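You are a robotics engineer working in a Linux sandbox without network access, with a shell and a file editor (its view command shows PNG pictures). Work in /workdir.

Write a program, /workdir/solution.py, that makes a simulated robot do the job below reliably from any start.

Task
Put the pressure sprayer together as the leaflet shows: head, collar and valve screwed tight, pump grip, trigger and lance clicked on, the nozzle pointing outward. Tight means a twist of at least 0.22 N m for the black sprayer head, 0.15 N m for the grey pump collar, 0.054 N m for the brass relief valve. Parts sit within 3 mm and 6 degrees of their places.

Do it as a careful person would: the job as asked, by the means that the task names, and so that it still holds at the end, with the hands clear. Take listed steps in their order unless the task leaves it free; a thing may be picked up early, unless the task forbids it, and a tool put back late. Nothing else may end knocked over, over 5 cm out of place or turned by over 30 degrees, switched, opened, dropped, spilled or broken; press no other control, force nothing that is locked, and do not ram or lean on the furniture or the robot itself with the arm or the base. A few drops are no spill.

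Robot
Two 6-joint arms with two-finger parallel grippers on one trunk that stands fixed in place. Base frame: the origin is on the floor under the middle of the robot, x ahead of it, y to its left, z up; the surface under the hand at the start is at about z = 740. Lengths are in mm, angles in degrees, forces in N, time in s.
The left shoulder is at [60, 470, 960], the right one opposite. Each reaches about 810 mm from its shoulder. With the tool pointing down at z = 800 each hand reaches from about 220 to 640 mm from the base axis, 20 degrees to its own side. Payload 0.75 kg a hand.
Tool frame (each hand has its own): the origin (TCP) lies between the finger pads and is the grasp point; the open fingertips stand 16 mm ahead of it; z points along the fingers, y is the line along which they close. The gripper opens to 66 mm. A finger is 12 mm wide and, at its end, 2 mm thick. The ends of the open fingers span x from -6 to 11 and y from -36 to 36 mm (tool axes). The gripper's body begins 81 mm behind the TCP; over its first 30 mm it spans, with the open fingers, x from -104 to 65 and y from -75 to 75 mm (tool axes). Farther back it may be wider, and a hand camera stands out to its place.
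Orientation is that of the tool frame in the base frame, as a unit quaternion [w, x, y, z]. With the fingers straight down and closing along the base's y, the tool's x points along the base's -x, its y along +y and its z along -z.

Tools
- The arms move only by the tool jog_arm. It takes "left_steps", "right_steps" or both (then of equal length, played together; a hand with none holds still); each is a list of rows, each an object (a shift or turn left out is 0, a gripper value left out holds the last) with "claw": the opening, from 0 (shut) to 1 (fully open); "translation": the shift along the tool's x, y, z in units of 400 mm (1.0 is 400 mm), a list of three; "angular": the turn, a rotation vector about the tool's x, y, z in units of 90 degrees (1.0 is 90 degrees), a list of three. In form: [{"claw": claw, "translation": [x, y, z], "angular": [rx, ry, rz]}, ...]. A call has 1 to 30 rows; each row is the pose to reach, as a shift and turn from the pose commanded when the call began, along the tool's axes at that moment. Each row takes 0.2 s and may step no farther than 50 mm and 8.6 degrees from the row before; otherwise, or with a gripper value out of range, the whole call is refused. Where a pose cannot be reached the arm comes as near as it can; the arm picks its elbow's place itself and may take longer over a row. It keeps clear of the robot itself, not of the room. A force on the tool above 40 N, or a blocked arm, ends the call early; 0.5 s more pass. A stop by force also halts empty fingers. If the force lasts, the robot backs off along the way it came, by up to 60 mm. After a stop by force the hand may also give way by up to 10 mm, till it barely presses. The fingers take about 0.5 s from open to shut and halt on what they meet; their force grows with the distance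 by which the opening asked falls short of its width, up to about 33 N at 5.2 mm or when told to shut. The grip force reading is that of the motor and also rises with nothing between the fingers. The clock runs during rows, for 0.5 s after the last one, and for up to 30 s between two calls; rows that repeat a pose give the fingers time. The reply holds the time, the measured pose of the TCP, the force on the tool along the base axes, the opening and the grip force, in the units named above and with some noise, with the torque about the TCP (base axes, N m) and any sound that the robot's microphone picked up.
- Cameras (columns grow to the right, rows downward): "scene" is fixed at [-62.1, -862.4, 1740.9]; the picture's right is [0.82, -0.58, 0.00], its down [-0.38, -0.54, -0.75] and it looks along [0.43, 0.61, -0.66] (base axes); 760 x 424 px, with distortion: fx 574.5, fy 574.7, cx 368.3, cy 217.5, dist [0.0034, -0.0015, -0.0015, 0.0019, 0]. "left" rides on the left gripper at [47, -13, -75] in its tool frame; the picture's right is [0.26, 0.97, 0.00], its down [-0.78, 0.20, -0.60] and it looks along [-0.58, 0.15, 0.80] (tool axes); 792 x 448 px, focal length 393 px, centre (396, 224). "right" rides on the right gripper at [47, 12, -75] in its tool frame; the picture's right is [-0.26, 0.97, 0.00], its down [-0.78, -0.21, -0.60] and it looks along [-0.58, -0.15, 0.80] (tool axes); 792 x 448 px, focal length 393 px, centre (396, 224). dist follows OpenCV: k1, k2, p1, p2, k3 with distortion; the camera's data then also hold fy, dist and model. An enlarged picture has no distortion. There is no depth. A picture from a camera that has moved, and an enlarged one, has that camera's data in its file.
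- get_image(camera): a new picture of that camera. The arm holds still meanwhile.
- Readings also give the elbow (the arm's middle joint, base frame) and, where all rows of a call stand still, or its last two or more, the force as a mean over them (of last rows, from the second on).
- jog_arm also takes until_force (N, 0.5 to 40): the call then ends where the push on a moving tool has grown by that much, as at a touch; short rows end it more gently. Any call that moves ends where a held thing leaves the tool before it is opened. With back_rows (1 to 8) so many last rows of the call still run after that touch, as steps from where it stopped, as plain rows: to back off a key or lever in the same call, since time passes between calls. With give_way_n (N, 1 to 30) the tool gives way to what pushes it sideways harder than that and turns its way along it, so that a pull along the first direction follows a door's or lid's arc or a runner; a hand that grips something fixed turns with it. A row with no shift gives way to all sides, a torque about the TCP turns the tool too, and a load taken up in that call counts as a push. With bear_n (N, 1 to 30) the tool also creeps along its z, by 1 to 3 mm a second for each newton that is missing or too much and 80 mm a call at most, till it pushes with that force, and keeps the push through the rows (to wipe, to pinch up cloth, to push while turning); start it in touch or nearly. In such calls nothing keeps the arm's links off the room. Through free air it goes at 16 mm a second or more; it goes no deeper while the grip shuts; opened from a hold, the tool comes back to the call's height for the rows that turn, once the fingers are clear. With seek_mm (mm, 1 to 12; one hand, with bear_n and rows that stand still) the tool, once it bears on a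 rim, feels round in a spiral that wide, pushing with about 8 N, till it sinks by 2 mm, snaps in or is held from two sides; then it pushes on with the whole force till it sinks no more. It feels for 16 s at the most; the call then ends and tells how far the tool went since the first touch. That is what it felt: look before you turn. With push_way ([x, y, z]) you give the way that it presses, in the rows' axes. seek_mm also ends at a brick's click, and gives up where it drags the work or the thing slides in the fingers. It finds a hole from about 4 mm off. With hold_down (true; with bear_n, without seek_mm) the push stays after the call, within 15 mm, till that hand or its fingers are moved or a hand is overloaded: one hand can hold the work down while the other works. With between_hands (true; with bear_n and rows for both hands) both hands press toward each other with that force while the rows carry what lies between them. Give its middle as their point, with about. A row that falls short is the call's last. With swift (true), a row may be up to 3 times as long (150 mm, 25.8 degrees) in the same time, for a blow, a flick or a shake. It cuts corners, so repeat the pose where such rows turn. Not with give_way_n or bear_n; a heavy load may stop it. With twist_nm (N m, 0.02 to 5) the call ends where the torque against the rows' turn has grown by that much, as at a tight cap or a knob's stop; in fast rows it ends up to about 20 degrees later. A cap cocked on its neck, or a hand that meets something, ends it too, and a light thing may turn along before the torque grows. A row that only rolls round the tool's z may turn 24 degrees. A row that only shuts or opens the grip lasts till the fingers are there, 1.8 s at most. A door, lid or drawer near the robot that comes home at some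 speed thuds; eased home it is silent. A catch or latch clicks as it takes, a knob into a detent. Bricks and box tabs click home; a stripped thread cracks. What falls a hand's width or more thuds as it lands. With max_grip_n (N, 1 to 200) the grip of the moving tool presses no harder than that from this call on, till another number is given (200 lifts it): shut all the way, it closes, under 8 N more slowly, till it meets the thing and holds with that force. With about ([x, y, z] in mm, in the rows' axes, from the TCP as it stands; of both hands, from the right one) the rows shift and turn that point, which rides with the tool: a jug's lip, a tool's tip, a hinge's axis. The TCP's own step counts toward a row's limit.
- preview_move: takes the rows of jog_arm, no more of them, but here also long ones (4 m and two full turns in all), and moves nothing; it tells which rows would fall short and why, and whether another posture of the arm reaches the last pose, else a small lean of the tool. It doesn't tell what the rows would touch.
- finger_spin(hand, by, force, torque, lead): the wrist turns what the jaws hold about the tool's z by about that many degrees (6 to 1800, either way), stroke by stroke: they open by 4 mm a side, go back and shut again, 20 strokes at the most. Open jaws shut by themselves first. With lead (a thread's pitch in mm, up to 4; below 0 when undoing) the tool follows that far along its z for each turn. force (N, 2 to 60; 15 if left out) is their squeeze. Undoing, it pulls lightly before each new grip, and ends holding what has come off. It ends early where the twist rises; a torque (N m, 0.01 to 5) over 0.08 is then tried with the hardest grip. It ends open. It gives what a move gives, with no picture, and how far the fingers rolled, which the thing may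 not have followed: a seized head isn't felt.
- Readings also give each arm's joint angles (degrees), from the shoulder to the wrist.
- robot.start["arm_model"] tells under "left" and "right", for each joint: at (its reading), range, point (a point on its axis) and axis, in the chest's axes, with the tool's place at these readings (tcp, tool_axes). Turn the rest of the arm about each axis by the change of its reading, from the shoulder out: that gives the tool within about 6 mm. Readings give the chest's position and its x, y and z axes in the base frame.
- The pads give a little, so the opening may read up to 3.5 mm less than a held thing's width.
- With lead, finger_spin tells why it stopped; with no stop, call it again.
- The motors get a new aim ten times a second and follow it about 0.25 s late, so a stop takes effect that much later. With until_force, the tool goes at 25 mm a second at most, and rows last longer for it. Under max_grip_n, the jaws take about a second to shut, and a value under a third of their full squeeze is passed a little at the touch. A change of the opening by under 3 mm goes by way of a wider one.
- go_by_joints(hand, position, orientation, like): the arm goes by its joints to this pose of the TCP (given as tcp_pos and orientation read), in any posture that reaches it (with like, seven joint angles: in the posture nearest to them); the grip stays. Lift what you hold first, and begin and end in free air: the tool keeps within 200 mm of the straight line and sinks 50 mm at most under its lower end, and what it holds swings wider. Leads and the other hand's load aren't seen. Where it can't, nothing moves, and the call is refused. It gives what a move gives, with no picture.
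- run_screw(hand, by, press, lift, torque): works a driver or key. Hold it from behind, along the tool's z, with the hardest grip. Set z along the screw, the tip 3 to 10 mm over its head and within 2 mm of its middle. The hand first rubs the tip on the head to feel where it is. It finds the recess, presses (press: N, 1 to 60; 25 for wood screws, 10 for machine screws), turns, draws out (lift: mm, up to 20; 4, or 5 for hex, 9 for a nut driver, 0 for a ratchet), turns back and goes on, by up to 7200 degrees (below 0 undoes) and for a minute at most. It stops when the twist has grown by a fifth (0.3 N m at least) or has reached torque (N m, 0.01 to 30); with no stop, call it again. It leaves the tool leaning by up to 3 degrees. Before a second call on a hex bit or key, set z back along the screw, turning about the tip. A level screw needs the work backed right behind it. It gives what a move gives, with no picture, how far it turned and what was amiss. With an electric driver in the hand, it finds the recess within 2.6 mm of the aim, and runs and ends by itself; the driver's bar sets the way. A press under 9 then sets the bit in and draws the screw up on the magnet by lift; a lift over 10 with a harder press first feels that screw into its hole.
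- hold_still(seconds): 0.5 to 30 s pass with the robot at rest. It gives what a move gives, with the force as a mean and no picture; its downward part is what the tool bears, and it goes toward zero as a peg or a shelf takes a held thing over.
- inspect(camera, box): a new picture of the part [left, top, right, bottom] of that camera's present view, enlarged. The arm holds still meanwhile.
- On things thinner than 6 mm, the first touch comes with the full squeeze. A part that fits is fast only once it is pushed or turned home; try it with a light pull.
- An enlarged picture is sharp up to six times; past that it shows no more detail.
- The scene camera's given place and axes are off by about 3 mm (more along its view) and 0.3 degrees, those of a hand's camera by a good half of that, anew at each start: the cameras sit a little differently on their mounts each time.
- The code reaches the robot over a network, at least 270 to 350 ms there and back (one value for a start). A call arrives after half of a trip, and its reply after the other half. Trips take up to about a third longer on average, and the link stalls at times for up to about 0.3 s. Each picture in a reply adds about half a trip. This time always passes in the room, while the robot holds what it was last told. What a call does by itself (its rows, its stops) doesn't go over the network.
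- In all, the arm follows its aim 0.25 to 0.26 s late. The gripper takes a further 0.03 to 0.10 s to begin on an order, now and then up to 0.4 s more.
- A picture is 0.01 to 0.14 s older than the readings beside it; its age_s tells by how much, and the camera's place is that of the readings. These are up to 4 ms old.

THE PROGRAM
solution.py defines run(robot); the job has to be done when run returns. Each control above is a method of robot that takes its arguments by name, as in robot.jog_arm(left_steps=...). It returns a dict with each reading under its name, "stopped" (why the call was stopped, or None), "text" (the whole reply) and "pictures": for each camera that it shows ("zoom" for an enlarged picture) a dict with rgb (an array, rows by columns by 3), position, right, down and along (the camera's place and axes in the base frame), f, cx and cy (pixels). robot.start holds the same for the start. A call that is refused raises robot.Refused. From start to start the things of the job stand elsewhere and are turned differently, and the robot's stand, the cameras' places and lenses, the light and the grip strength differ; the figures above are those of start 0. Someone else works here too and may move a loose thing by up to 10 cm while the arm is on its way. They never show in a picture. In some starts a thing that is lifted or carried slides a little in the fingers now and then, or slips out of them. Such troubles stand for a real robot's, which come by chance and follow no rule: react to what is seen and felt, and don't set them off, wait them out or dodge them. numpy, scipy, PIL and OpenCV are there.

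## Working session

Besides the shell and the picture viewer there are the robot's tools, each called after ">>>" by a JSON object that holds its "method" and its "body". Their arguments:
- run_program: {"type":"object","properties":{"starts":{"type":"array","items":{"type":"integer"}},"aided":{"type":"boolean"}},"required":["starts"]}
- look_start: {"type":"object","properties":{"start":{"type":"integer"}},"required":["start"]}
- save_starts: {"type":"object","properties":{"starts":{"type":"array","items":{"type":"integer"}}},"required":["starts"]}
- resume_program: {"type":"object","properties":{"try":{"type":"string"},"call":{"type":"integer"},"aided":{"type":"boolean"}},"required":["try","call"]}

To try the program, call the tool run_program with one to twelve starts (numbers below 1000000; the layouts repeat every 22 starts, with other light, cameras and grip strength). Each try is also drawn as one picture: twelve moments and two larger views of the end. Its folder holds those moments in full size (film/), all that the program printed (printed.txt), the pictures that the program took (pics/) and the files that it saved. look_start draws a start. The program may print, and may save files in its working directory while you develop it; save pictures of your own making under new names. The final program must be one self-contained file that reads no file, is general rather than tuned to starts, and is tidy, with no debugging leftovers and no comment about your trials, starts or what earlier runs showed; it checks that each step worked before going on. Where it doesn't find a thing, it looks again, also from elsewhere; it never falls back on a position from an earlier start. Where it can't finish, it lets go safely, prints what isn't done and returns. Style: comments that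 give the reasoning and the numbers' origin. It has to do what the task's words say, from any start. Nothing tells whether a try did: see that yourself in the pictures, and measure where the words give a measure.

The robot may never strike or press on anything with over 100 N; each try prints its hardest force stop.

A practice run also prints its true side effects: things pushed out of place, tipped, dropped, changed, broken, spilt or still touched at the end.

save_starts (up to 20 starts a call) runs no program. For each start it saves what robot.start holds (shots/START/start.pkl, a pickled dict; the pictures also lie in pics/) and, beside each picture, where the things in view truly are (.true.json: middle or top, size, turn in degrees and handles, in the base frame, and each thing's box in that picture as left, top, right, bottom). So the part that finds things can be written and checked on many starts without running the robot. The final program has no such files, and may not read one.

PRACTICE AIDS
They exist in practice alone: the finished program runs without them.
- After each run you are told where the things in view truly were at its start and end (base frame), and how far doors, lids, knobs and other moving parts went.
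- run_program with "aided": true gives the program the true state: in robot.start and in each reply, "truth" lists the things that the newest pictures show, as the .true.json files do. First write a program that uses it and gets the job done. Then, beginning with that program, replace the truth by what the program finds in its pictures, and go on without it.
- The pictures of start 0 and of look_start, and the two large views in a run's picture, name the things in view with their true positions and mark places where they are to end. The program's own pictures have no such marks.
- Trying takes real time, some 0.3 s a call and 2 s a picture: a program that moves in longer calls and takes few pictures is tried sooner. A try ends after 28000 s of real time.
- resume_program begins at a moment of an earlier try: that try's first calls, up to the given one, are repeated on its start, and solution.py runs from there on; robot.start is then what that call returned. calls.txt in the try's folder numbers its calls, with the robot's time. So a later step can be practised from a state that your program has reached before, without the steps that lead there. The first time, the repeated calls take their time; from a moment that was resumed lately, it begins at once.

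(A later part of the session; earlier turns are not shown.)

```bash
cd /workdir && sed -n 382,415p runs/046_start175/out.txt | cut -c1-170; ./py dev/mont.py 4 384 $(ls runs/046_start175/shot_059[4-9]* runs/046_start175/shot_06[0-3]* | head -12)
```

```text
[588 p1505 1050s] .seek(collar)
[589 p1506 1053s] ..watch(R 300 55) ->  az19 el57 d306 
[591 p1509 1057s] ..watch(R 300 55) ->  az92 el56 d302 
[593 p1512 1057s] ..find(collar) -> 0.58  
[593 p1512 1057s] ..confirm(collar)
[594 p1513 1061s] ...watch(R 215.68 45 [collar]) ->  az97 el44 d214 
[596 p1515 1065s] ...watch(R 215.68 45 [collar]) ->  az170 el44 d217 
[597 p1516 1065s] ...fit() -> [collar] collar q0.47 d[ 0.6 -1.4  1.1] r[ 2.7  1.1 -0. ] rr 
[597 p1516 1065s] ..confirm -> True  
[597 p1516 1065s] .seek ->  [ 433.7 -307.2  752.3] t3 true [425.0, -309.0, 749.0] y-95 t180 cpu2
[597 p1517 1065s] plans plan(r c1.1 h9 pitch70 roll0 yaw-15) plan(r c1.2 h9 pitch60 roll0 yaw-15) cpu1
[597 p1517 1065s] grasp(collar)
[600 p1522 1075s] .fit() -> [collar] collar q0.50 d[-1.3  1.2 -0.7] r[-0.9 -0.8 -0. ] r 
[601 p1522 1077s] .settle(R) -> 0.68  
[602 p1523 1077s] .fit() -> [collar] collar q0.45 d[ 0.5 -0.3 -1. ] r[ 0.1  0.6 -0. ] r 
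[607 p1527 1084s] .settle(R) -> 3.65 miss[-1.4 -1.8 -2.9] 0.7deg 
[612 p1532 1090s] .settle(R) -> 4.28 miss[-1.8 -2.  -3.3] 0.8deg 
[614 p1533 1094s] grasp -> plan(r c1.1 h9 pitch70 roll0 yaw-15) w42.0 q[ 36.  30. 114. -46.  38. 102.] 
[615 p1535 1096s] hold_over(R)
[616 p1536 1096s] .fit() -> [collar] collar q0.50 d[0.7 1.7 1.4] r[5.2 4.4 0. ] r 
[619 p1544 1108s] .watch(L 220 20 [collar]) ->  az-23 el23 d221 
[621 p1546 1108s] ..fit() -> [head] head q0.67 d[ 0.2 -0.  -1.2] r[ 0.   0.  -0.2] lr 
[621 p1546 1108s] .locate([L,R]) ->  [344.6  70.2 738.8] y116 true [336.0, 68.0, 815.0] y-145 t0 true [343.0, 51.0, 907.0] y116 t0 
[623 p1549 1108s] .fit() -> [collar] collar q0.46 d[ 0.8 -0.1 -0.6] r[-3.7  1.2 -0. ] rl 
[623 p1549 1108s] enter(R 215 rod)
[626 p1553 1113s] ..fit() -> [collar,rod,barrel] collar q0.48 d[-0.1 -0.3 -0. ] r[ 1.5 -0.6 -0. ] rod q0.53 d[ 2.  -0.5 -0. ] r[1.  1.5 0. ] barrel q0.79 d[0.  0.8 0.5] r
[626 p1553 1113s] .measure(R 215 rod sides=2) ->  rel[ 3.2 -2.1 15.5] tilt2.0 
[627 p1555 1115s] .settle(R tries=25) -> 13.93 miss[ -3.5   1.4 -13.4] 2.2deg 
[634 p1563 1121s] ..fit() -> [collar,rod,barrel] collar q0.48 d[0.  0.1 0.1] r[-0.7  0.5 -0. ] rod q0.51 d[ 0.8 -1.3 -0. ] r[1.1 0.3 0. ] barrel q0.78 d[-0.  -0.2 -0. ] r
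[634 p1563 1121s] .measure(R 215 rod) ->  rel[ 3.4 -2.4 15.7] tilt1.9 
[639 p1576 1131s] ..watch(L 220 20 [collar]) ->  az-68 el12 d221 
[640 p1578 1131s] ..fit() -> [collar,rod,barrel] collar q0.52 d[ 0.1 -0.5 -0.6] r[ 0.4 -3.  -0. ] rod q0.58 d[ 0.8 -0.1 -0. ] r[-0.  1.  0.] barrel q0.76 d[ 0.3 -0.3 -0.1
[640 p1578 1131s] .measure(R 215 rod sides=3) ->  rel[ 3.4 -1.  15. ] tilt3.7 
[642 p1582 1135s] .settle(R tries=25) -> 14.08 miss[ -3.8  -1.3 -13.5] 1.9deg 
```

View /workdir/v/m.png

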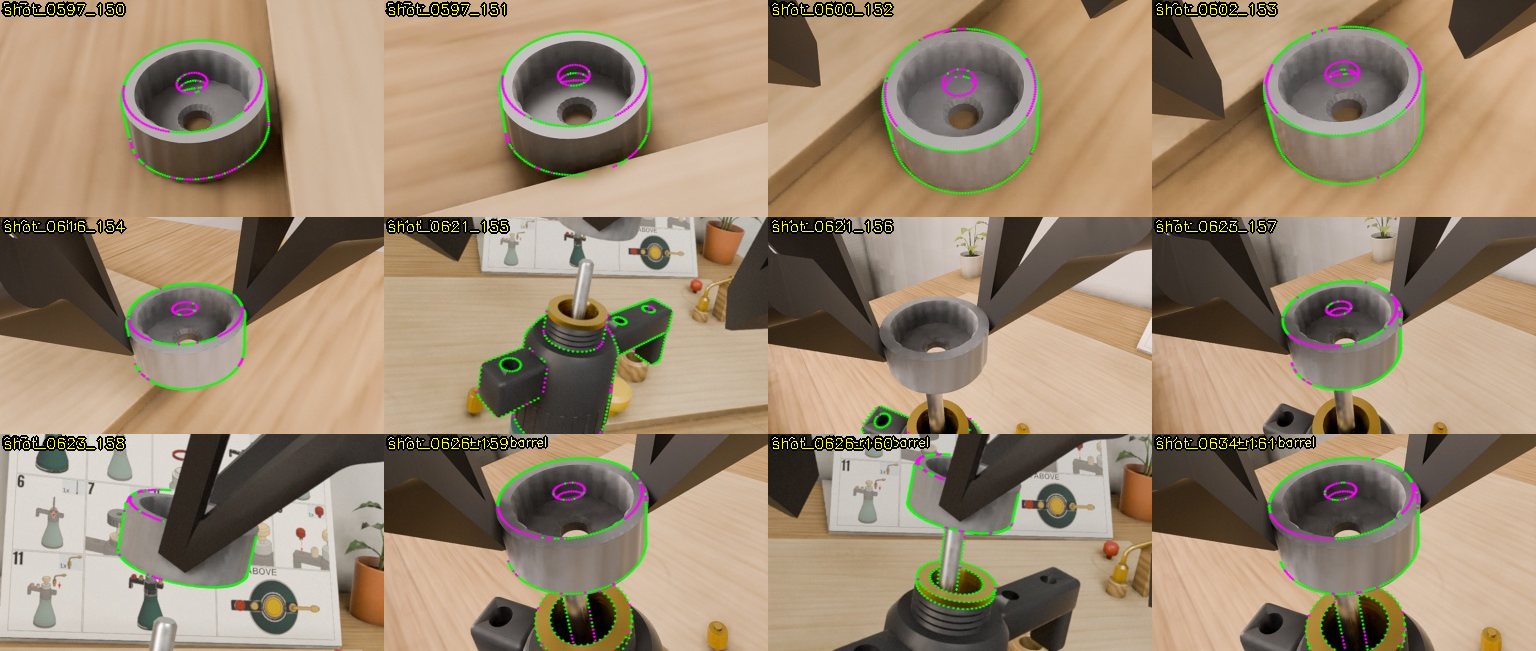

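```bash
cd /workdir && grep -n "seek ->\|!!\|DONE\|PRINT\|turn_over\|make_room\|plans" runs/046_start178/out.txt | tail -42 | cut -c1-170; grep -n "seek ->\|!!\|DONE\|PRINT\|turn_over\|make_room\|plans\|locate" runs/046_start182/out.txt | tail -60 | head -30 | cut -c1-170; cat dev/t_lying.py; cat src/60_pilot.py
```

```text
472:[762 p1724 1290s] DONE grip 158s 98 calls cpu11
475:[762 p1756 1290s] plans plan(l c0.9 h16 pitch70 roll0 yaw105) plan(r c1.0 h16 pitch60 roll0 yaw-90) cpu4
488:[778 p1798 1348s] .seek ->  [ 307.8 -133.6  747.5] t90 true [308.0, -131.0, 748.0] y-102 t90 cpu4
489:[778 p1801 1348s] plans plan(r c3.4 h16 pitch20 roll180 yaw135) plan(r c3.6 h18 pitch20 roll180 yaw120) cpu2
586:[981 p2349 1733s] DONE valve 442s 219 calls cpu38
589:[981 p2353 1733s] plans plan(r c1.6 h17 pitch50 roll0 yaw150) plan(r c1.6 h17 pitch50 roll0 yaw0) cpu1
619:[1025 p2463 1809s] DONE trigger 76s 44 calls cpu11
653:[1069 p2619 1924s] plans plan(r c1.4 h27 pitch80 roll0 yaw0) plan(r c1.4 h27 pitch80 roll0 yaw0) cpu1
664:[1089 p2650 1958s] .!! travel(R) Trouble injected drop
665:[1089 p2650 1958s] PRINT lance: injected drop
690:[1116 p2699 2008s] .seek ->  [ 509.4 -232.6  755.4] t89 true [508.0, -228.0, 756.0] y-40 t90 cpu5
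692:[1116 p2726 2008s] plans cpu1
693:[1116 p2726 2008s] turn_over(lance False)
694:[1116 p2739 2008s] turn_over -> False  cpu9
695:[1116 p2739 2008s] make_room(lance)
696:[1116 p2739 2008s] make_room -> False  
697:[1116 p2739 2008s] PRINT lance: no grasp reaches the lance where it lies
707:[1127 p2785 2053s] plans cpu1
708:[1127 p2785 2053s] turn_over(lance False)
709:[1127 p2792 2053s] turn_over -> False  cpu7
710:[1127 p2792 2053s] make_room(lance)
711:[1127 p2792 2053s] make_room -> False  
712:[1127 p2792 2053s] PRINT lance: no grasp reaches the lance where it lies
722:[1138 p2839 2095s] plans cpu1
723:[1138 p2839 2095s] turn_over(lance False)
724:[1138 p2848 2095s] turn_over -> False  cpu9
725:[1138 p2848 2095s] make_room(lance)
726:[1138 p2848 2095s] make_room -> False  
727:[1138 p2848 2095s] PRINT lance: no grasp reaches the lance where it lies
737:[1149 p2895 2140s] plans cpu1
738:[1149 p2895 2140s] turn_over(lance False)
739:[1149 p2904 2140s] turn_over -> False  cpu9
740:[1149 p2904 2140s] make_room(lance)
741:[1149 p2904 2140s] make_room -> False  
742:[1149 p2904 2140s] PRINT lance: no grasp reaches the lance where it lies
752:[1160 p2952 2186s] plans cpu1
753:[1160 p2952 2186s] turn_over(lance False)
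754:[1160 p2961 2186s] turn_over -> False  cpu9
755:[1160 p2961 2186s] make_room(lance)
756:[1160 p2961 2186s] make_room -> False  
757:[1160 p2961 2186s] PRINT lance: no grasp reaches the lance where it lies
758:[1160 p2961 2186s] PRINT Stopped, because the lance would not go on in 6 attempts. Not done: lance.
123:[207 p739 407s] .locate([R,L]) ->  [286.3 -72.9 739.6] y0 true [286.0, -75.0, 815.0] y71 t0  
187:[346 p1062 657s] DONE head 294s 155 calls cpu24
189:[346 p1063 657s] plans plan(l c1.2 h116 pitch60 roll0 yaw120) plan(l c1.2 h116 pitch60 roll0 yaw105) cpu1
201:[360 p1110 688s] .!! travel(L) Trouble injected drop
202:[360 p1110 688s] PRINT barrel: injected drop
208:[372 p1135 706s] ..locate([L,R]) ->  [282.6 -81.2 739. ] y-169 true [282.0, -83.0, 815.0] y-74 t0 true [300.0, -80.0, 907.0] y-169 t0 
226:[387 p1167 732s] .seek ->  [386.8 -35.6 760.7] t94 true [386.0, -37.0, 760.0] y135 t94 cpu4
227:[387 p1181 732s] plans cpu13
228:[387 p1181 732s] turn_over(barrel True)
229:[387 p1211 732s] turn_over -> False  cpu28
230:[387 p1211 732s] make_room(barrel)
240:[405 p1255 789s] ..!! travel(L) Trouble injected drop
241:[405 p1255 789s] PRINT barrel: injected drop
276:[445 p1335 862s] ..seek ->  [352.4  33.7 749.1] t58 true [357.0, 34.0, 751.0] y-89 t90 cpu17
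284:[455 p1360 876s] plans cpu13
285:[455 p1360 876s] turn_over(barrel True)
286:[455 p1395 876s] turn_over -> False  cpu25
287:[455 p1395 876s] make_room(barrel)
299:[467 p1424 932s] ..seek ->  [358.1  36.4 751. ] t90 true [357.0, 34.0, 751.0] y-89 t90 cpu4
300:[467 p1424 932s] make_room -> True  cpu5
301:[467 p1447 932s] plans cpu14
302:[467 p1447 932s] turn_over(barrel True)
303:[467 p1484 932s] turn_over -> False  cpu29
304:[467 p1484 932s] make_room(barrel)
318:[488 p1514 998s] make_room -> True  cpu4
319:[488 p1528 998s] plans cpu12
320:[488 p1528 998s] turn_over(barrel True)
321:[488 p1556 998s] turn_over -> False  cpu25
322:[488 p1556 998s] make_room(barrel)
335:[511 p1590 1069s] make_room -> True  
import sys;sys.argv=['x','l'+sys.argv[1]]+sys.argv[1:]
src=open('/workdir/dev/fake.py').read();exec(src[:src.index("if __name__")])
rng=np.random.default_rng(int(sys.argv[2]))
for name in sys.argv[4:]:
  res=[]
  for k in range(int(sys.argv[3])):
    n=int(rng.integers(22));job=make(n);W=job.world;sp=job.sprayer;names=list(W.parts);p=W.parts[name]
    if name!='flask':
        sp.flask.local=shift(W.board.local[0,3]-260,rng.uniform(-80,60),740)
        for m in names[1:names.index(name)]:W.parts[m].local=sp.place(W.parts[m],STEPS[m].seat)@spin(rng.uniform(0,360));sp.add(W.parts[m])
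    rests=p.rests(10);tilts=sorted({round(r[2,2],1) for r in rests}-{1.0});t=tilts[k%len(tilts)];rests=[r for r in rests if round(r[2,2],1)==t]
    spots=job.hands.free_spots(p,blend(p.pose,sp.flask.pose,rng.uniform(0,1))[:3,3]+np.r_[rng.normal(0,60,2),0]);p.local=shift(*spots[0])@rests[rng.integers(len(rests))]
    d='%s t%.0f h%.0f'%(p.centre[:2].round(),angle_between(p.pose[:3,2],UP),heading(p.pose[:3,2]));say('CASE',name,n,d);t0=time.process_time();n0=_st['t']
    try:job.stand_flask() if name=='flask' else job.bring(p);res.append('ok%d(%.0f)'%(angle_between([0,(1-t*t)**.5,t],UP),time.process_time()-t0))
    except Trouble as e:res.append('\n   FAIL %d %s %s (%.0f)\n'%(n,d,e,time.process_time()-t0))
  builtins.print(name,*res,flush=True)
# --------------------------------------------------------------------------------------
# Moving among the things
# --------------------------------------------------------------------------------------

ROOM = 20.0         # kept clear in long moves: the soft arm strays by up to 11 mm
TRUNK = Union(block((-500, 170), (-650, 650), (0, 832)),        # the plate that carries both arms
              block((-500, -200), (-650, 650), (0, 2000)))      # the post behind them
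PLANTS_X = 230.0    # pot plants stand farther than this beyond the board's middle
LEVERS = np.array([600, 500, 400, 200, 200, 100])       # mm that the hand moves for a radian of each joint


class Pilot:
    """Plans and makes the arms' moves so that nothing is touched."""

    def __init__(self, rig, world):
        self.rig, self.world = rig, world
        self.random = np.random.default_rng(0)

    def gauge(self, arm, widths=None, ignore=(), alone=False):
        """A function that tells for given joints how far the arm and its load are from everything.

        The fingers count at all openings between the `widths`; by default at those of the next
        move. `alone` leaves the other arm out.
        """
        widths = widths or (arm.width, arm.width if arm.load else arm.opening)
        load = None if arm.load in ignore else arm.load
        other = self.rig.other(arm)
        other_body, other_hand = other.body(other.joints, other.width), carry(other.tool, hand_shape(other.width)[1])
        things = self.world.small_things([*ignore, load])
        skins = [carry(thing.pose, thing.skin) for thing in things]
        centres, radii = np.array([thing.centre for thing in things]), np.array([thing.radius for thing in things])
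        leaflet = Placed(self.world.fixtures["leaflet"].shape, self.world.board.local)
        own = np.vstack([hand_shape(*widths)[1]] + ([carry(load.local, load.skin[::3])] if load else []))

        def room(joints):
            tool, fingers, bulk = arm.tool_at(joints), arm.fingers(joints, *widths), arm.bulk(joints)
            if load:
                fingers = Union(fingers, Placed(load.shape, tool @ load.local))
            points, body = carry(tool, own), Union(fingers, bulk)
            # The fingertips may just brush the table, or they could not take a lying rod.
            gaps = [(points[:, 2] - self.world.ground(points, 3.0)).min() + 1.5, leaflet.distance(points).min(), 50,
                    TRUNK.distance(points).min() - 12, self.world.board.local[0, 3] + PLANTS_X - points[:, 0].max()]
            if not alone:
                gaps += [other_body.distance(points).min() - 5, body.distance(other_hand).min() - 5]
            near = np.flatnonzero(body.distance(centres) - radii < min(gaps) + 10)
            if len(near):
                skin = np.vstack([skins[i] for i in near])
                wide = bulk.distance(skin).min()
                gaps += [fingers.distance(skin).min(), wide - np.clip(0.6 * wide, 2, 10)]   # only fingers need go close
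            return min(gaps)

        return room

    def route(self, arm, goal):
        """Waypoints to these joints: straight, else over the things, else by a random tree from each end."""
        room, start = self.gauge(arm), arm.joints
        tools = arm.tool_at(start), arm.tool_at(goal)
        gaps = min(room(start), 14), min(room(goal), 14)

        def is_free(*waypoints):
            """Close to its ends the path may come as near to things as the ends themselves do."""
            for a, b in zip(waypoints, waypoints[1:]):
                for joints in a + spaced(abs(b - a) @ LEVERS, 25) * (b - a):
                    tool = arm.tool_at(joints)
                    allowed = [gap - 2 + 0.15 * norm((tool - end)[:3, 3]) for end, gap in zip(tools, gaps)]
                    if room(joints) < min(ROOM, *allowed):
                        return False
            return True

        def detours():
            yield []
            for back, rise in itertools.product((0, 50), (30, 70, 120, 180, 250)):
                top = min(tool[2, 3] for tool in tools) + rise
                backed = [tool @ shift(z=-back) for tool in tools]
                high = [shift(z=max(0, top - tool[2, 3])) @ tool for tool in backed]
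                yield [arm.joints_for(tool) for tool in (backed[0], *high, backed[1])]
                yield [joints - [0, max(0, top - tool[2, 3]) / LEVERS[1], 0, 0, 0, 0]
                       for joints, tool in zip((start, goal), tools)]

        for between in detours():
            if all(joints is not None for joints in between) and is_free(start, *between, goal):
                return [*between, goal]
        trees = [[start]], [[goal]]         # each branch is listed as its whole path from the root
        for _ in range(400):
            between = start + self.random.uniform() * (goal - start)
            tool = arm.tool_at(between + self.random.normal([0, -0.2, 0, 0, 0, 0], 0.35))
            if arm.load:        # it is tilted no more than on the straight way
                tool[:3, :3] = arm.tool_at(between)[:3, :3]
            wish = arm.joints_for(tool)
            if wish is not None and room(wish) > ROOM:
                branches = [min(tree, key=lambda path: abs(path[-1] - wish) @ LEVERS) for tree in trees]
                joined = [is_free(branch[-1], wish) for branch in branches]
                if all(joined):
                    return [*branches[0][1:], wish, *branches[1][::-1]]
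                for tree, branch in itertools.compress(zip(trees, branches), joined):
                    tree.append([*branch, wish])
        return None

    def travel(self, arm, tool, ask=True):
        """A long move. The other arm goes out of the way if it has to."""
        goal, other = arm.joints_for(tool), self.rig.other(arm)
        if goal is None:
            raise NoWay(f"a pose is out of the {arm.side} arm's reach")
        crowded = (self.gauge(arm)(goal) < min(self.gauge(arm, alone=True)(goal), ROOM)
                   or self.apart(arm, goal) < 2 * ROOM)
        waypoints = None if crowded and ask else self.route(arm, goal)
        if waypoints is None and ask:
            if not other.load:
                self.park(other)
            waypoints = self.route(arm, goal)
        if waypoints is None:
            raise NoWay(f"there is no free way for the {arm.side} arm")
        self.fly(arm, waypoints)

    @staticmethod
    def fly(arm, waypoints):
        arm.follow([joints - SAG for joints in waypoints], 0.6 if arm.load else 1.0, rest=1)

    def approach(self, arm, tool, back):
        """Comes to `back` mm short of this pose; where it is tight there, the last stretch is slow and straight."""
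        room, far = self.gauge(arm, alone=True), back
        while (arm.joints_for(tool @ shift(z=-far - 10)) is not None and far < back + 50
               and room(arm.joints_for(tool @ shift(z=-far), -2)) < 12):
            far += 10
        self.travel(arm, tool @ shift(z=-far))
        if far > back:
            arm.settle(tool @ shift(z=-far), spread(2, np.array([2, 2, 4])))
            self.glide(arm, tool @ shift(z=-back))

    def apart(self, arm, joints):
        """How far the hand would be from the other arm."""
        other, hand = self.rig.other(arm), carry(arm.tool_at(joints), hand_shape(FULL_OPENING)[1])
        return other.body(other.joints, other.width).distance(hand).min()

    @staticmethod
    def glide(arm, tool, pace=0.3):
        """A short straight move; the aim keeps its present lead over the joints."""
        start, joints = arm.tool, arm.joints
        count = int(norm(tool[:3, 3] - start[:3, 3]) / 12) + 1
        line = [arm.joints_for(blend(start, tool, (i + 1) / count), -1.5) for i in range(count)]
        if any(step is None for step in line):
            raise NoWay(f"a straight move leads out of the {arm.side} arm's reach")
        middle, waypoints = arm.solve(arm.aim) - arm.slack - joints, []
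        for before, step in zip([joints] + line, line):
            waypoints.append(step + middle + STICTION * np.clip((step - before) / np.radians(0.2), -1, 1))
        arm.follow([waypoints[0] - line[0] + joints] + waypoints, pace, rest=1)

    def park(self, arm):
        if norm((arm.tool - mirrored(arm, *PARKED))[:3, 3]) > 30:
            self.travel(arm, mirrored(arm, *PARKED), ask=False)

    def is_clear(self, arm):
        """Whether the hand could open and shut freely."""
        return self.gauge(arm, ANY_OPENING, alone=True)(arm.joints) > 6

    def back_off(self, arm):
        """Draws the empty hand straight back until it is clear; where the reach ends, the shoulder lifts it."""
        room, target = self.gauge(arm, ANY_OPENING, alone=True), arm.tool
        for back in range(10, 121, 10):
            joints = arm.joints_for(arm.tool @ shift(z=-back), -1)
            if joints is None:
                break
            target = arm.tool_at(joints)
            if back >= 35 and room(joints) > 12:
                break
        self.glide(arm, target)
        for _ in range(5):
            if not self.is_clear(arm):
                arm.sink(-15)

    def watch(self, arm, points, distance=220.0, elevation=25.0, unlike=(), ignore=()):
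        """Takes the free hand to where its camera sees these points well, and not along `unlike`."""
        arm.opening = FULL_OPENING
        middle, room, found = points.mean(0), self.gauge(arm), []
        other = self.rig.other(arm)
        blockers = Union(other.body(other.joints, other.width),
                         *[Placed(thing.shape, thing.pose) for thing in self.world.things
                           if thing not in ignore and norm(thing.centre - middle) < thing.radius + distance])
        sight = unit(np.array([0, 0, 20]) - arm.mount[:3, 3])       # the gap between the open fingertips
        for azimuth, pitch, roll in itertools.product(range(-180, 180, 15), range(25, 125, 12), (0, 180)):
            axes = tool_axes(azimuth, pitch, roll)
            way = axes @ sight
            for far in (distance, 1.4 * distance):
                eye = middle - far * way
                joints = arm.joints_for(pose(axes, eye - axes @ arm.mount[:3, 3]), 3) if way[2] < 0 else None
                if joints is not None:
                    cost = (abs(np.degrees(np.arcsin(-way[2])) - elevation) / 25 + far / distance
                            + norm(joints - arm.joints) / 3
                            + sum(3 * (unit(way[:2]) @ seen[:2] / max(norm(seen[:2]), 0.4)) ** 4 for seen in unlike))
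                    found.append((cost, len(found), joints, eye))
        best = []
        for cost, index, joints, eye in sorted(found):
            if len(best) > 4 and cost > sorted(best)[4][0]:
                break
            if room(joints) > ROOM + 10:
                best.append((cost + 6 * blockers.hides(points, eye).mean(), index, joints))
        for _, _, joints in sorted(best)[:5]:
            if waypoints := self.route(arm, joints):
                return self.fly(arm, waypoints)
        raise NoWay(f"the {arm.side} hand finds no place to look from")
```

```bash
cd /workdir && ./py dev/mont.py 3 512 $(ls runs/046_start178/shot_1116* | head -2) $(ls runs/046_start178/pics/*_right.png | sort -V | tail -3 | head -1) $(ls runs/046_start182/shot_0387* | head -2) $(ls runs/046_start182/pics/*_left.png | sort -V | tail -3 | head -1); sed -n 1,60p dev/fake.py; sed -n 1,110p src/30_arm.py
```

```text
"""kinematic stand-in: checks planning over layouts without vision or contact"""
import sys,os,json,pickle
os.makedirs('/tmp/fake%s'%sys.argv[1],exist_ok=True);os.chdir('/tmp/fake%s'%sys.argv[1])
exec(compile(''.join(open('/workdir/dev/'+f).read() for f in('core.py','hook.py','prod.py')),'/workdir/solution.py','exec'))
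SHOTS=False
class Robot:
    class Refused(Exception):pass
    def __init__(s,start):s.start=start;s.r={k:v for k,v in start.items() if k not in('pictures','truth')};s.job=None;s.t=0;s.n=0
    def _set(s,arm,aim,opening):
        q=arm.solve(aim)+SAG-s.lag(arm,arm.solve(aim));T=arm.chain(q)[2];sg=[-1,1,1,-1,1,-1] if arm.side=='left' else 1
        s.r=dict(s.r,**{arm.side+'_tcp_pos':T[:3,3],arm.side+'_orientation':np.roll(Rotation.from_matrix(T[:3,:3]).as_quat(),1),arm.side+'_joint angles':list(np.insert(np.degrees(q)*sg,2,0)),arm.side+'_grip_width':opening if opening else (s.r[arm.side+'_grip_width']-6 if s.was.get(arm.side) else s.r[arm.side+'_grip_width'])})
        s.was[arm.side]=opening
    was={};at={}
    def lag(s,arm,a):
        q=s.at[arm.side]=np.clip(s.at.get(arm.side,a),a-STICTION,a+STICTION);return a-q
    def _reply(s,dt):s.t+=dt+.9;_st['t']=s.t;_st['n']+=1;return dict(s.r,text='',stopped=None)
    def jog_arm(s,**k):
        for arm in s.job.rig.arms.values():
            for row in k.get(arm.side+'_steps',[]):s._set(arm,arm.aim@twist_pose(np.r_[np.array(row['angular'])*np.pi/2,np.array(row['translation'])*400]),row['claw']*66);s.t+=.2
        return s._reply(0)
    def go_by_joints(s,hand,position,orientation,like):
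        arm=s.job.rig.arms[hand];s._set(arm,pose(Rotation.from_quat(np.roll(orientation,-1)).as_matrix(),position),arm.opening);return s._reply(1)
    def hold_still(s,seconds):return s._reply(seconds)
def layout(job,n):
    T={}
    for f in glob.glob('/workdir/shots/%d/pics/*.true.json'%n):
        for t in json.load(open(f))['things']:T[t['name'].split()[-1].replace('tube','strainer')]=t
    W=job.world;k=next(k for k in('seal','rod') if k in T);W.board.local=shift(*(T[k]['centre'][:2]-HOLDERS[k][:2,3]),749)
    for f in W.fixtures.values():f.local=W.board.local
    for p in W.parts.values():
        if p.name in HOLDERS:p.local=W.board.local@HOLDERS[p.name]
        elif p.name in T:t=T[p.name];p.local=shift(*t['centre'])@spin(t['yaw'])@pose(turn_x(np.radians(t['tilt'] if t['tilt']>45 else 0)))@shift(*-p.middle);p.local=shift(z=W.ground(p.centre,5)-carry(p.local,p.skin)[:,2].min())@p.local
    for p in W.parts.values():
        if p.local is None:p.local=shift(*job.hands.free_spots(p,np.array([500,0,740]))[0]);say('hidden',p.name)
def make(n):
    R=Robot(pickle.load(open('/workdir/shots/%d/start.pkl'%n,'rb')));R.at={};R.was={};job=R.job=Job(R);layout(job,n)
    for arm in job.rig.arms.values():arm.go(arm.joints_for(mirrored(arm,*PARKED)))
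    return job
Eyes.views=lambda s,arms,*a:[None];Eyes.fit=lambda s,v,d:list(d);Sprayer.find_head=lambda s,v,d:True;Eyes.confirm=lambda s,p:True
class Sighting:
    def __init__(s,*a):s.points=[0]*30
def _look(s,p,arms):
    st=STEPS[p.name];p.local=s.place(p,st.seat+min(st.rest,s.offset(p)[2,3])*(p.name in THREADS))@spin(heading(s.offset(p)[:3,0]));return True
Sprayer.look_at=_look
_strokes=Screwer.strokes
def _s(s,angle,count=1):_strokes(s,angle,count);s.part.local=shift(z=-min(s.sprayer.offset(s.part)[2,3],angle*count/360*s.thread.lead))@s.part.local
_tight=Screwer.tighten
def _t(s):
    _tight(s);s.part.local=shift(z=-s.sprayer.offset(s.part)[2,3])@s.part.local
    if s.part.name=='collar':s.sprayer.turn(np.random.uniform(0,360))
    return 1.
Screwer.tighten=_t
_click=Job.click
def _c(s,arm):s.lower(arm,0);s.clicked.add(arm.load);s.hands.release(arm)
Job.click=_c
if __name__=='__main__':
  for n in map(int,sys.argv[2:]):
    say('LAYOUT',n);np.random.seed(n);job=make(n);res=[];t0=time.process_time();print=lambda *a:(res.append(a[0]),say('PRINT',*a))
    try:
        for p in job.world.parts.values():_do(job,p)
# --------------------------------------------------------------------------------------
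# The arms
# --------------------------------------------------------------------------------------

# Link lengths as robot.start["arm_model"] gives them; the upper arm is 300 long with a 60 crank.
UPPER_ARM, CRANK, FOREARM, HAND = np.hypot(300, 60), np.arctan2(60, 300), 300.0, 200.0
FULL_OPENING = 66.0
ROW_MM, ROW_DEGREES, ROWS_PER_CALL = 45.0, 8.0, 30      # a little inside jog_arm's limits
STICTION = np.radians([0.3, 0.6, 0.5, 0.1, 0.1, 0.15])  # how far a joint's aim must lead before it moves
SAG = np.radians([0, 1.0, 0.5, 0, 0, 0])                # how far the joints hang below their aim
STIFFNESS = np.degrees([750, 4600, 4000, 1300, 650, 500])       # N mm a radian, from torque against lead
PADS = (0.0, 0.0, 10.0)                                 # where the fingers hold, in the tool frame

# The hand in the tool frame, measured in pictures taken by the other hand. A finger's y counts
# from its tip's inner face.
FINGER = [[(16, 0, 10.5, 0, 2), (0, -7, 13, 1, 9), (-33, -21, 19, 3.4, 22), (-50, -29, 20, 4.6, 28),
           (-73, -21, 21, 6, 28)],
          [(-36, 0, 21, 3.6, 23), (-44, 0, 27, 4.2, 26), (-54, 0, 28, 5, 28), (-66, 0, 21, 6, 28)]]
PALM = Union(block((-40, 30), (-77, 77), (-100, -73)), block((-40, 30), (-40, 40), (-230, -100)),
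             block((-115, -40), (-30, 30), (-138, -90)), block((30, 65), (-28, 28), (-100, -68)))
LIMB = block((-30, 30), (-35, 35), (-20, 320))
ANY_OPENING = (0.0, FULL_OPENING)


@functools.cache
def swept_fingers(narrow, wide):
    """Both fingers with all that they sweep between two openings, and points on the whole hand."""
    fingers = Union(*[loft(*[(z, x0, x1, side * (y0 + narrow / 2), side * (y1 + wide / 2))
                             for z, x0, x1, y0, y1 in piece])
                      for piece in FINGER for side in (1, -1)])
    return fingers, np.vstack([PALM.surface(40), fingers.surface(20)])


def hand_shape(*widths):
    return swept_fingers(round(min(widths)), round(max(widths)))


class Link:
    """Passes calls to the robot, keeps the newest readings and listens for the catches."""

    def __init__(self, robot):
        self.robot = robot
        self.readings = robot.start
        self.latched = False        # a catch snaps as it takes, and pops as it lets go
        self.pops = 0

    def call(self, name, **arguments):
        try:
            reply = getattr(self.robot, name)(**arguments)
        except self.robot.Refused as refusal:
            raise NoWay(f"{name} was refused: {refusal}") from refusal
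        if "left_tcp_pos" in reply:
            self.readings = reply
        for sound in re.findall(r"\b(snap|click|pop)", reply["text"].partition("heard:")[2].partition("\n")[0]):
            self.latched = sound != "pop"
            self.pops += sound == "pop"
        return reply


class Arm:
    """One arm. `joints` are always the motors' angles; poses are true ones unless named read.

    What is read differs from the truth by `errors`: an offset in each joint, a twist of the
    camera on its mount and a twist of the arm's foot. They are measured at every start.
    """

    def __init__(self, link, side):
        self.link, self.side = link, side
        start = link.readings
        model = start["arm_model"][side]
        self.shoulder = np.add(model["point"][1], start["chest position"])
        self.limits = np.radians(np.delete(model["range"], 2, axis=0))
        self.errors = np.zeros(18)
        self.opening = FULL_OPENING
        self.slack = np.zeros(6)                # where each joint's aim lies in its friction band
        self.load = None                        # the part held
        axes = Rotation.from_matrix(np.transpose(model["tool_axes"])).as_matrix()
        self.aim = pose(axes, start[side + "_tcp_pos"])     # rows count from this commanded pose
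        # The camera's mount as the task gives it; the two hands mirror each other.
        mirror = 1 if side == "left" else -1
        right, along = unit(np.array([[0.255 * mirror, 0.967, 0], [-0.576, 0.152 * mirror, 0.803]]))
        axes = Rotation.from_matrix(np.c_[right, np.cross(along, right), along]).as_matrix()
        self.mount = pose(axes, [47.07, -12.42 * mirror, -75.44])
        # A picture's camera data differ from the tool's reading by a steady bias.
        given, read = camera_frame(start["pictures"][side]), self.aim @ self.mount
        self.picture_bias = (read[:3, :3] @ given[:3, :3].T, read[:3, 3] - given[:3, 3])

    def chain(self, joints):
        """Elbow, wrist and tool pose of the ideal arm."""
        waist = turn_z(joints[0])
        elbow = self.shoulder + waist @ turn_y(joints[1] + CRANK)[:, 2] * UPPER_ARM
        forearm = waist @ turn_y(joints[1] + joints[2] - np.pi / 2)
        wrist = elbow + forearm[:, 0] * FOREARM
        axes = forearm @ turn_x(joints[3]) @ turn_y(joints[4] + np.pi / 2) @ turn_z(joints[5])
        return elbow, wrist, pose(axes, wrist + axes[:, 2] * HAND)

    def solve(self, tool):
        """The ideal arm's joints for a tool pose (elbow up), or None beyond its reach."""
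        wrist = tool[:3, 3] - tool[:3, 2] * HAND - self.shoulder
        span = norm(wrist)
        if not 100 < span < UPPER_ARM + FOREARM:
            return None
        rise = np.arcsin(wrist[2] / span)
        upper = np.arccos((UPPER_ARM ** 2 + span ** 2 - FOREARM ** 2) / (2 * UPPER_ARM * span))
        lower = np.arccos((FOREARM ** 2 + span ** 2 - UPPER_ARM ** 2) / (2 * FOREARM * span))
        waist, shoulder = np.arctan2(wrist[1], wrist[0]), np.pi / 2 - rise - upper - CRANK
        m = (turn_z(waist) @ turn_y(lower - rise)).T @ tool[:3, :3]
        return np.array([waist, shoulder, upper + lower + CRANK, np.arctan2(m[1, 2], -m[2, 2]),
                         np.arccos(np.clip(m[0, 2], -1, 1)), np.arctan2(m[0, 1], -m[0, 0])])
```

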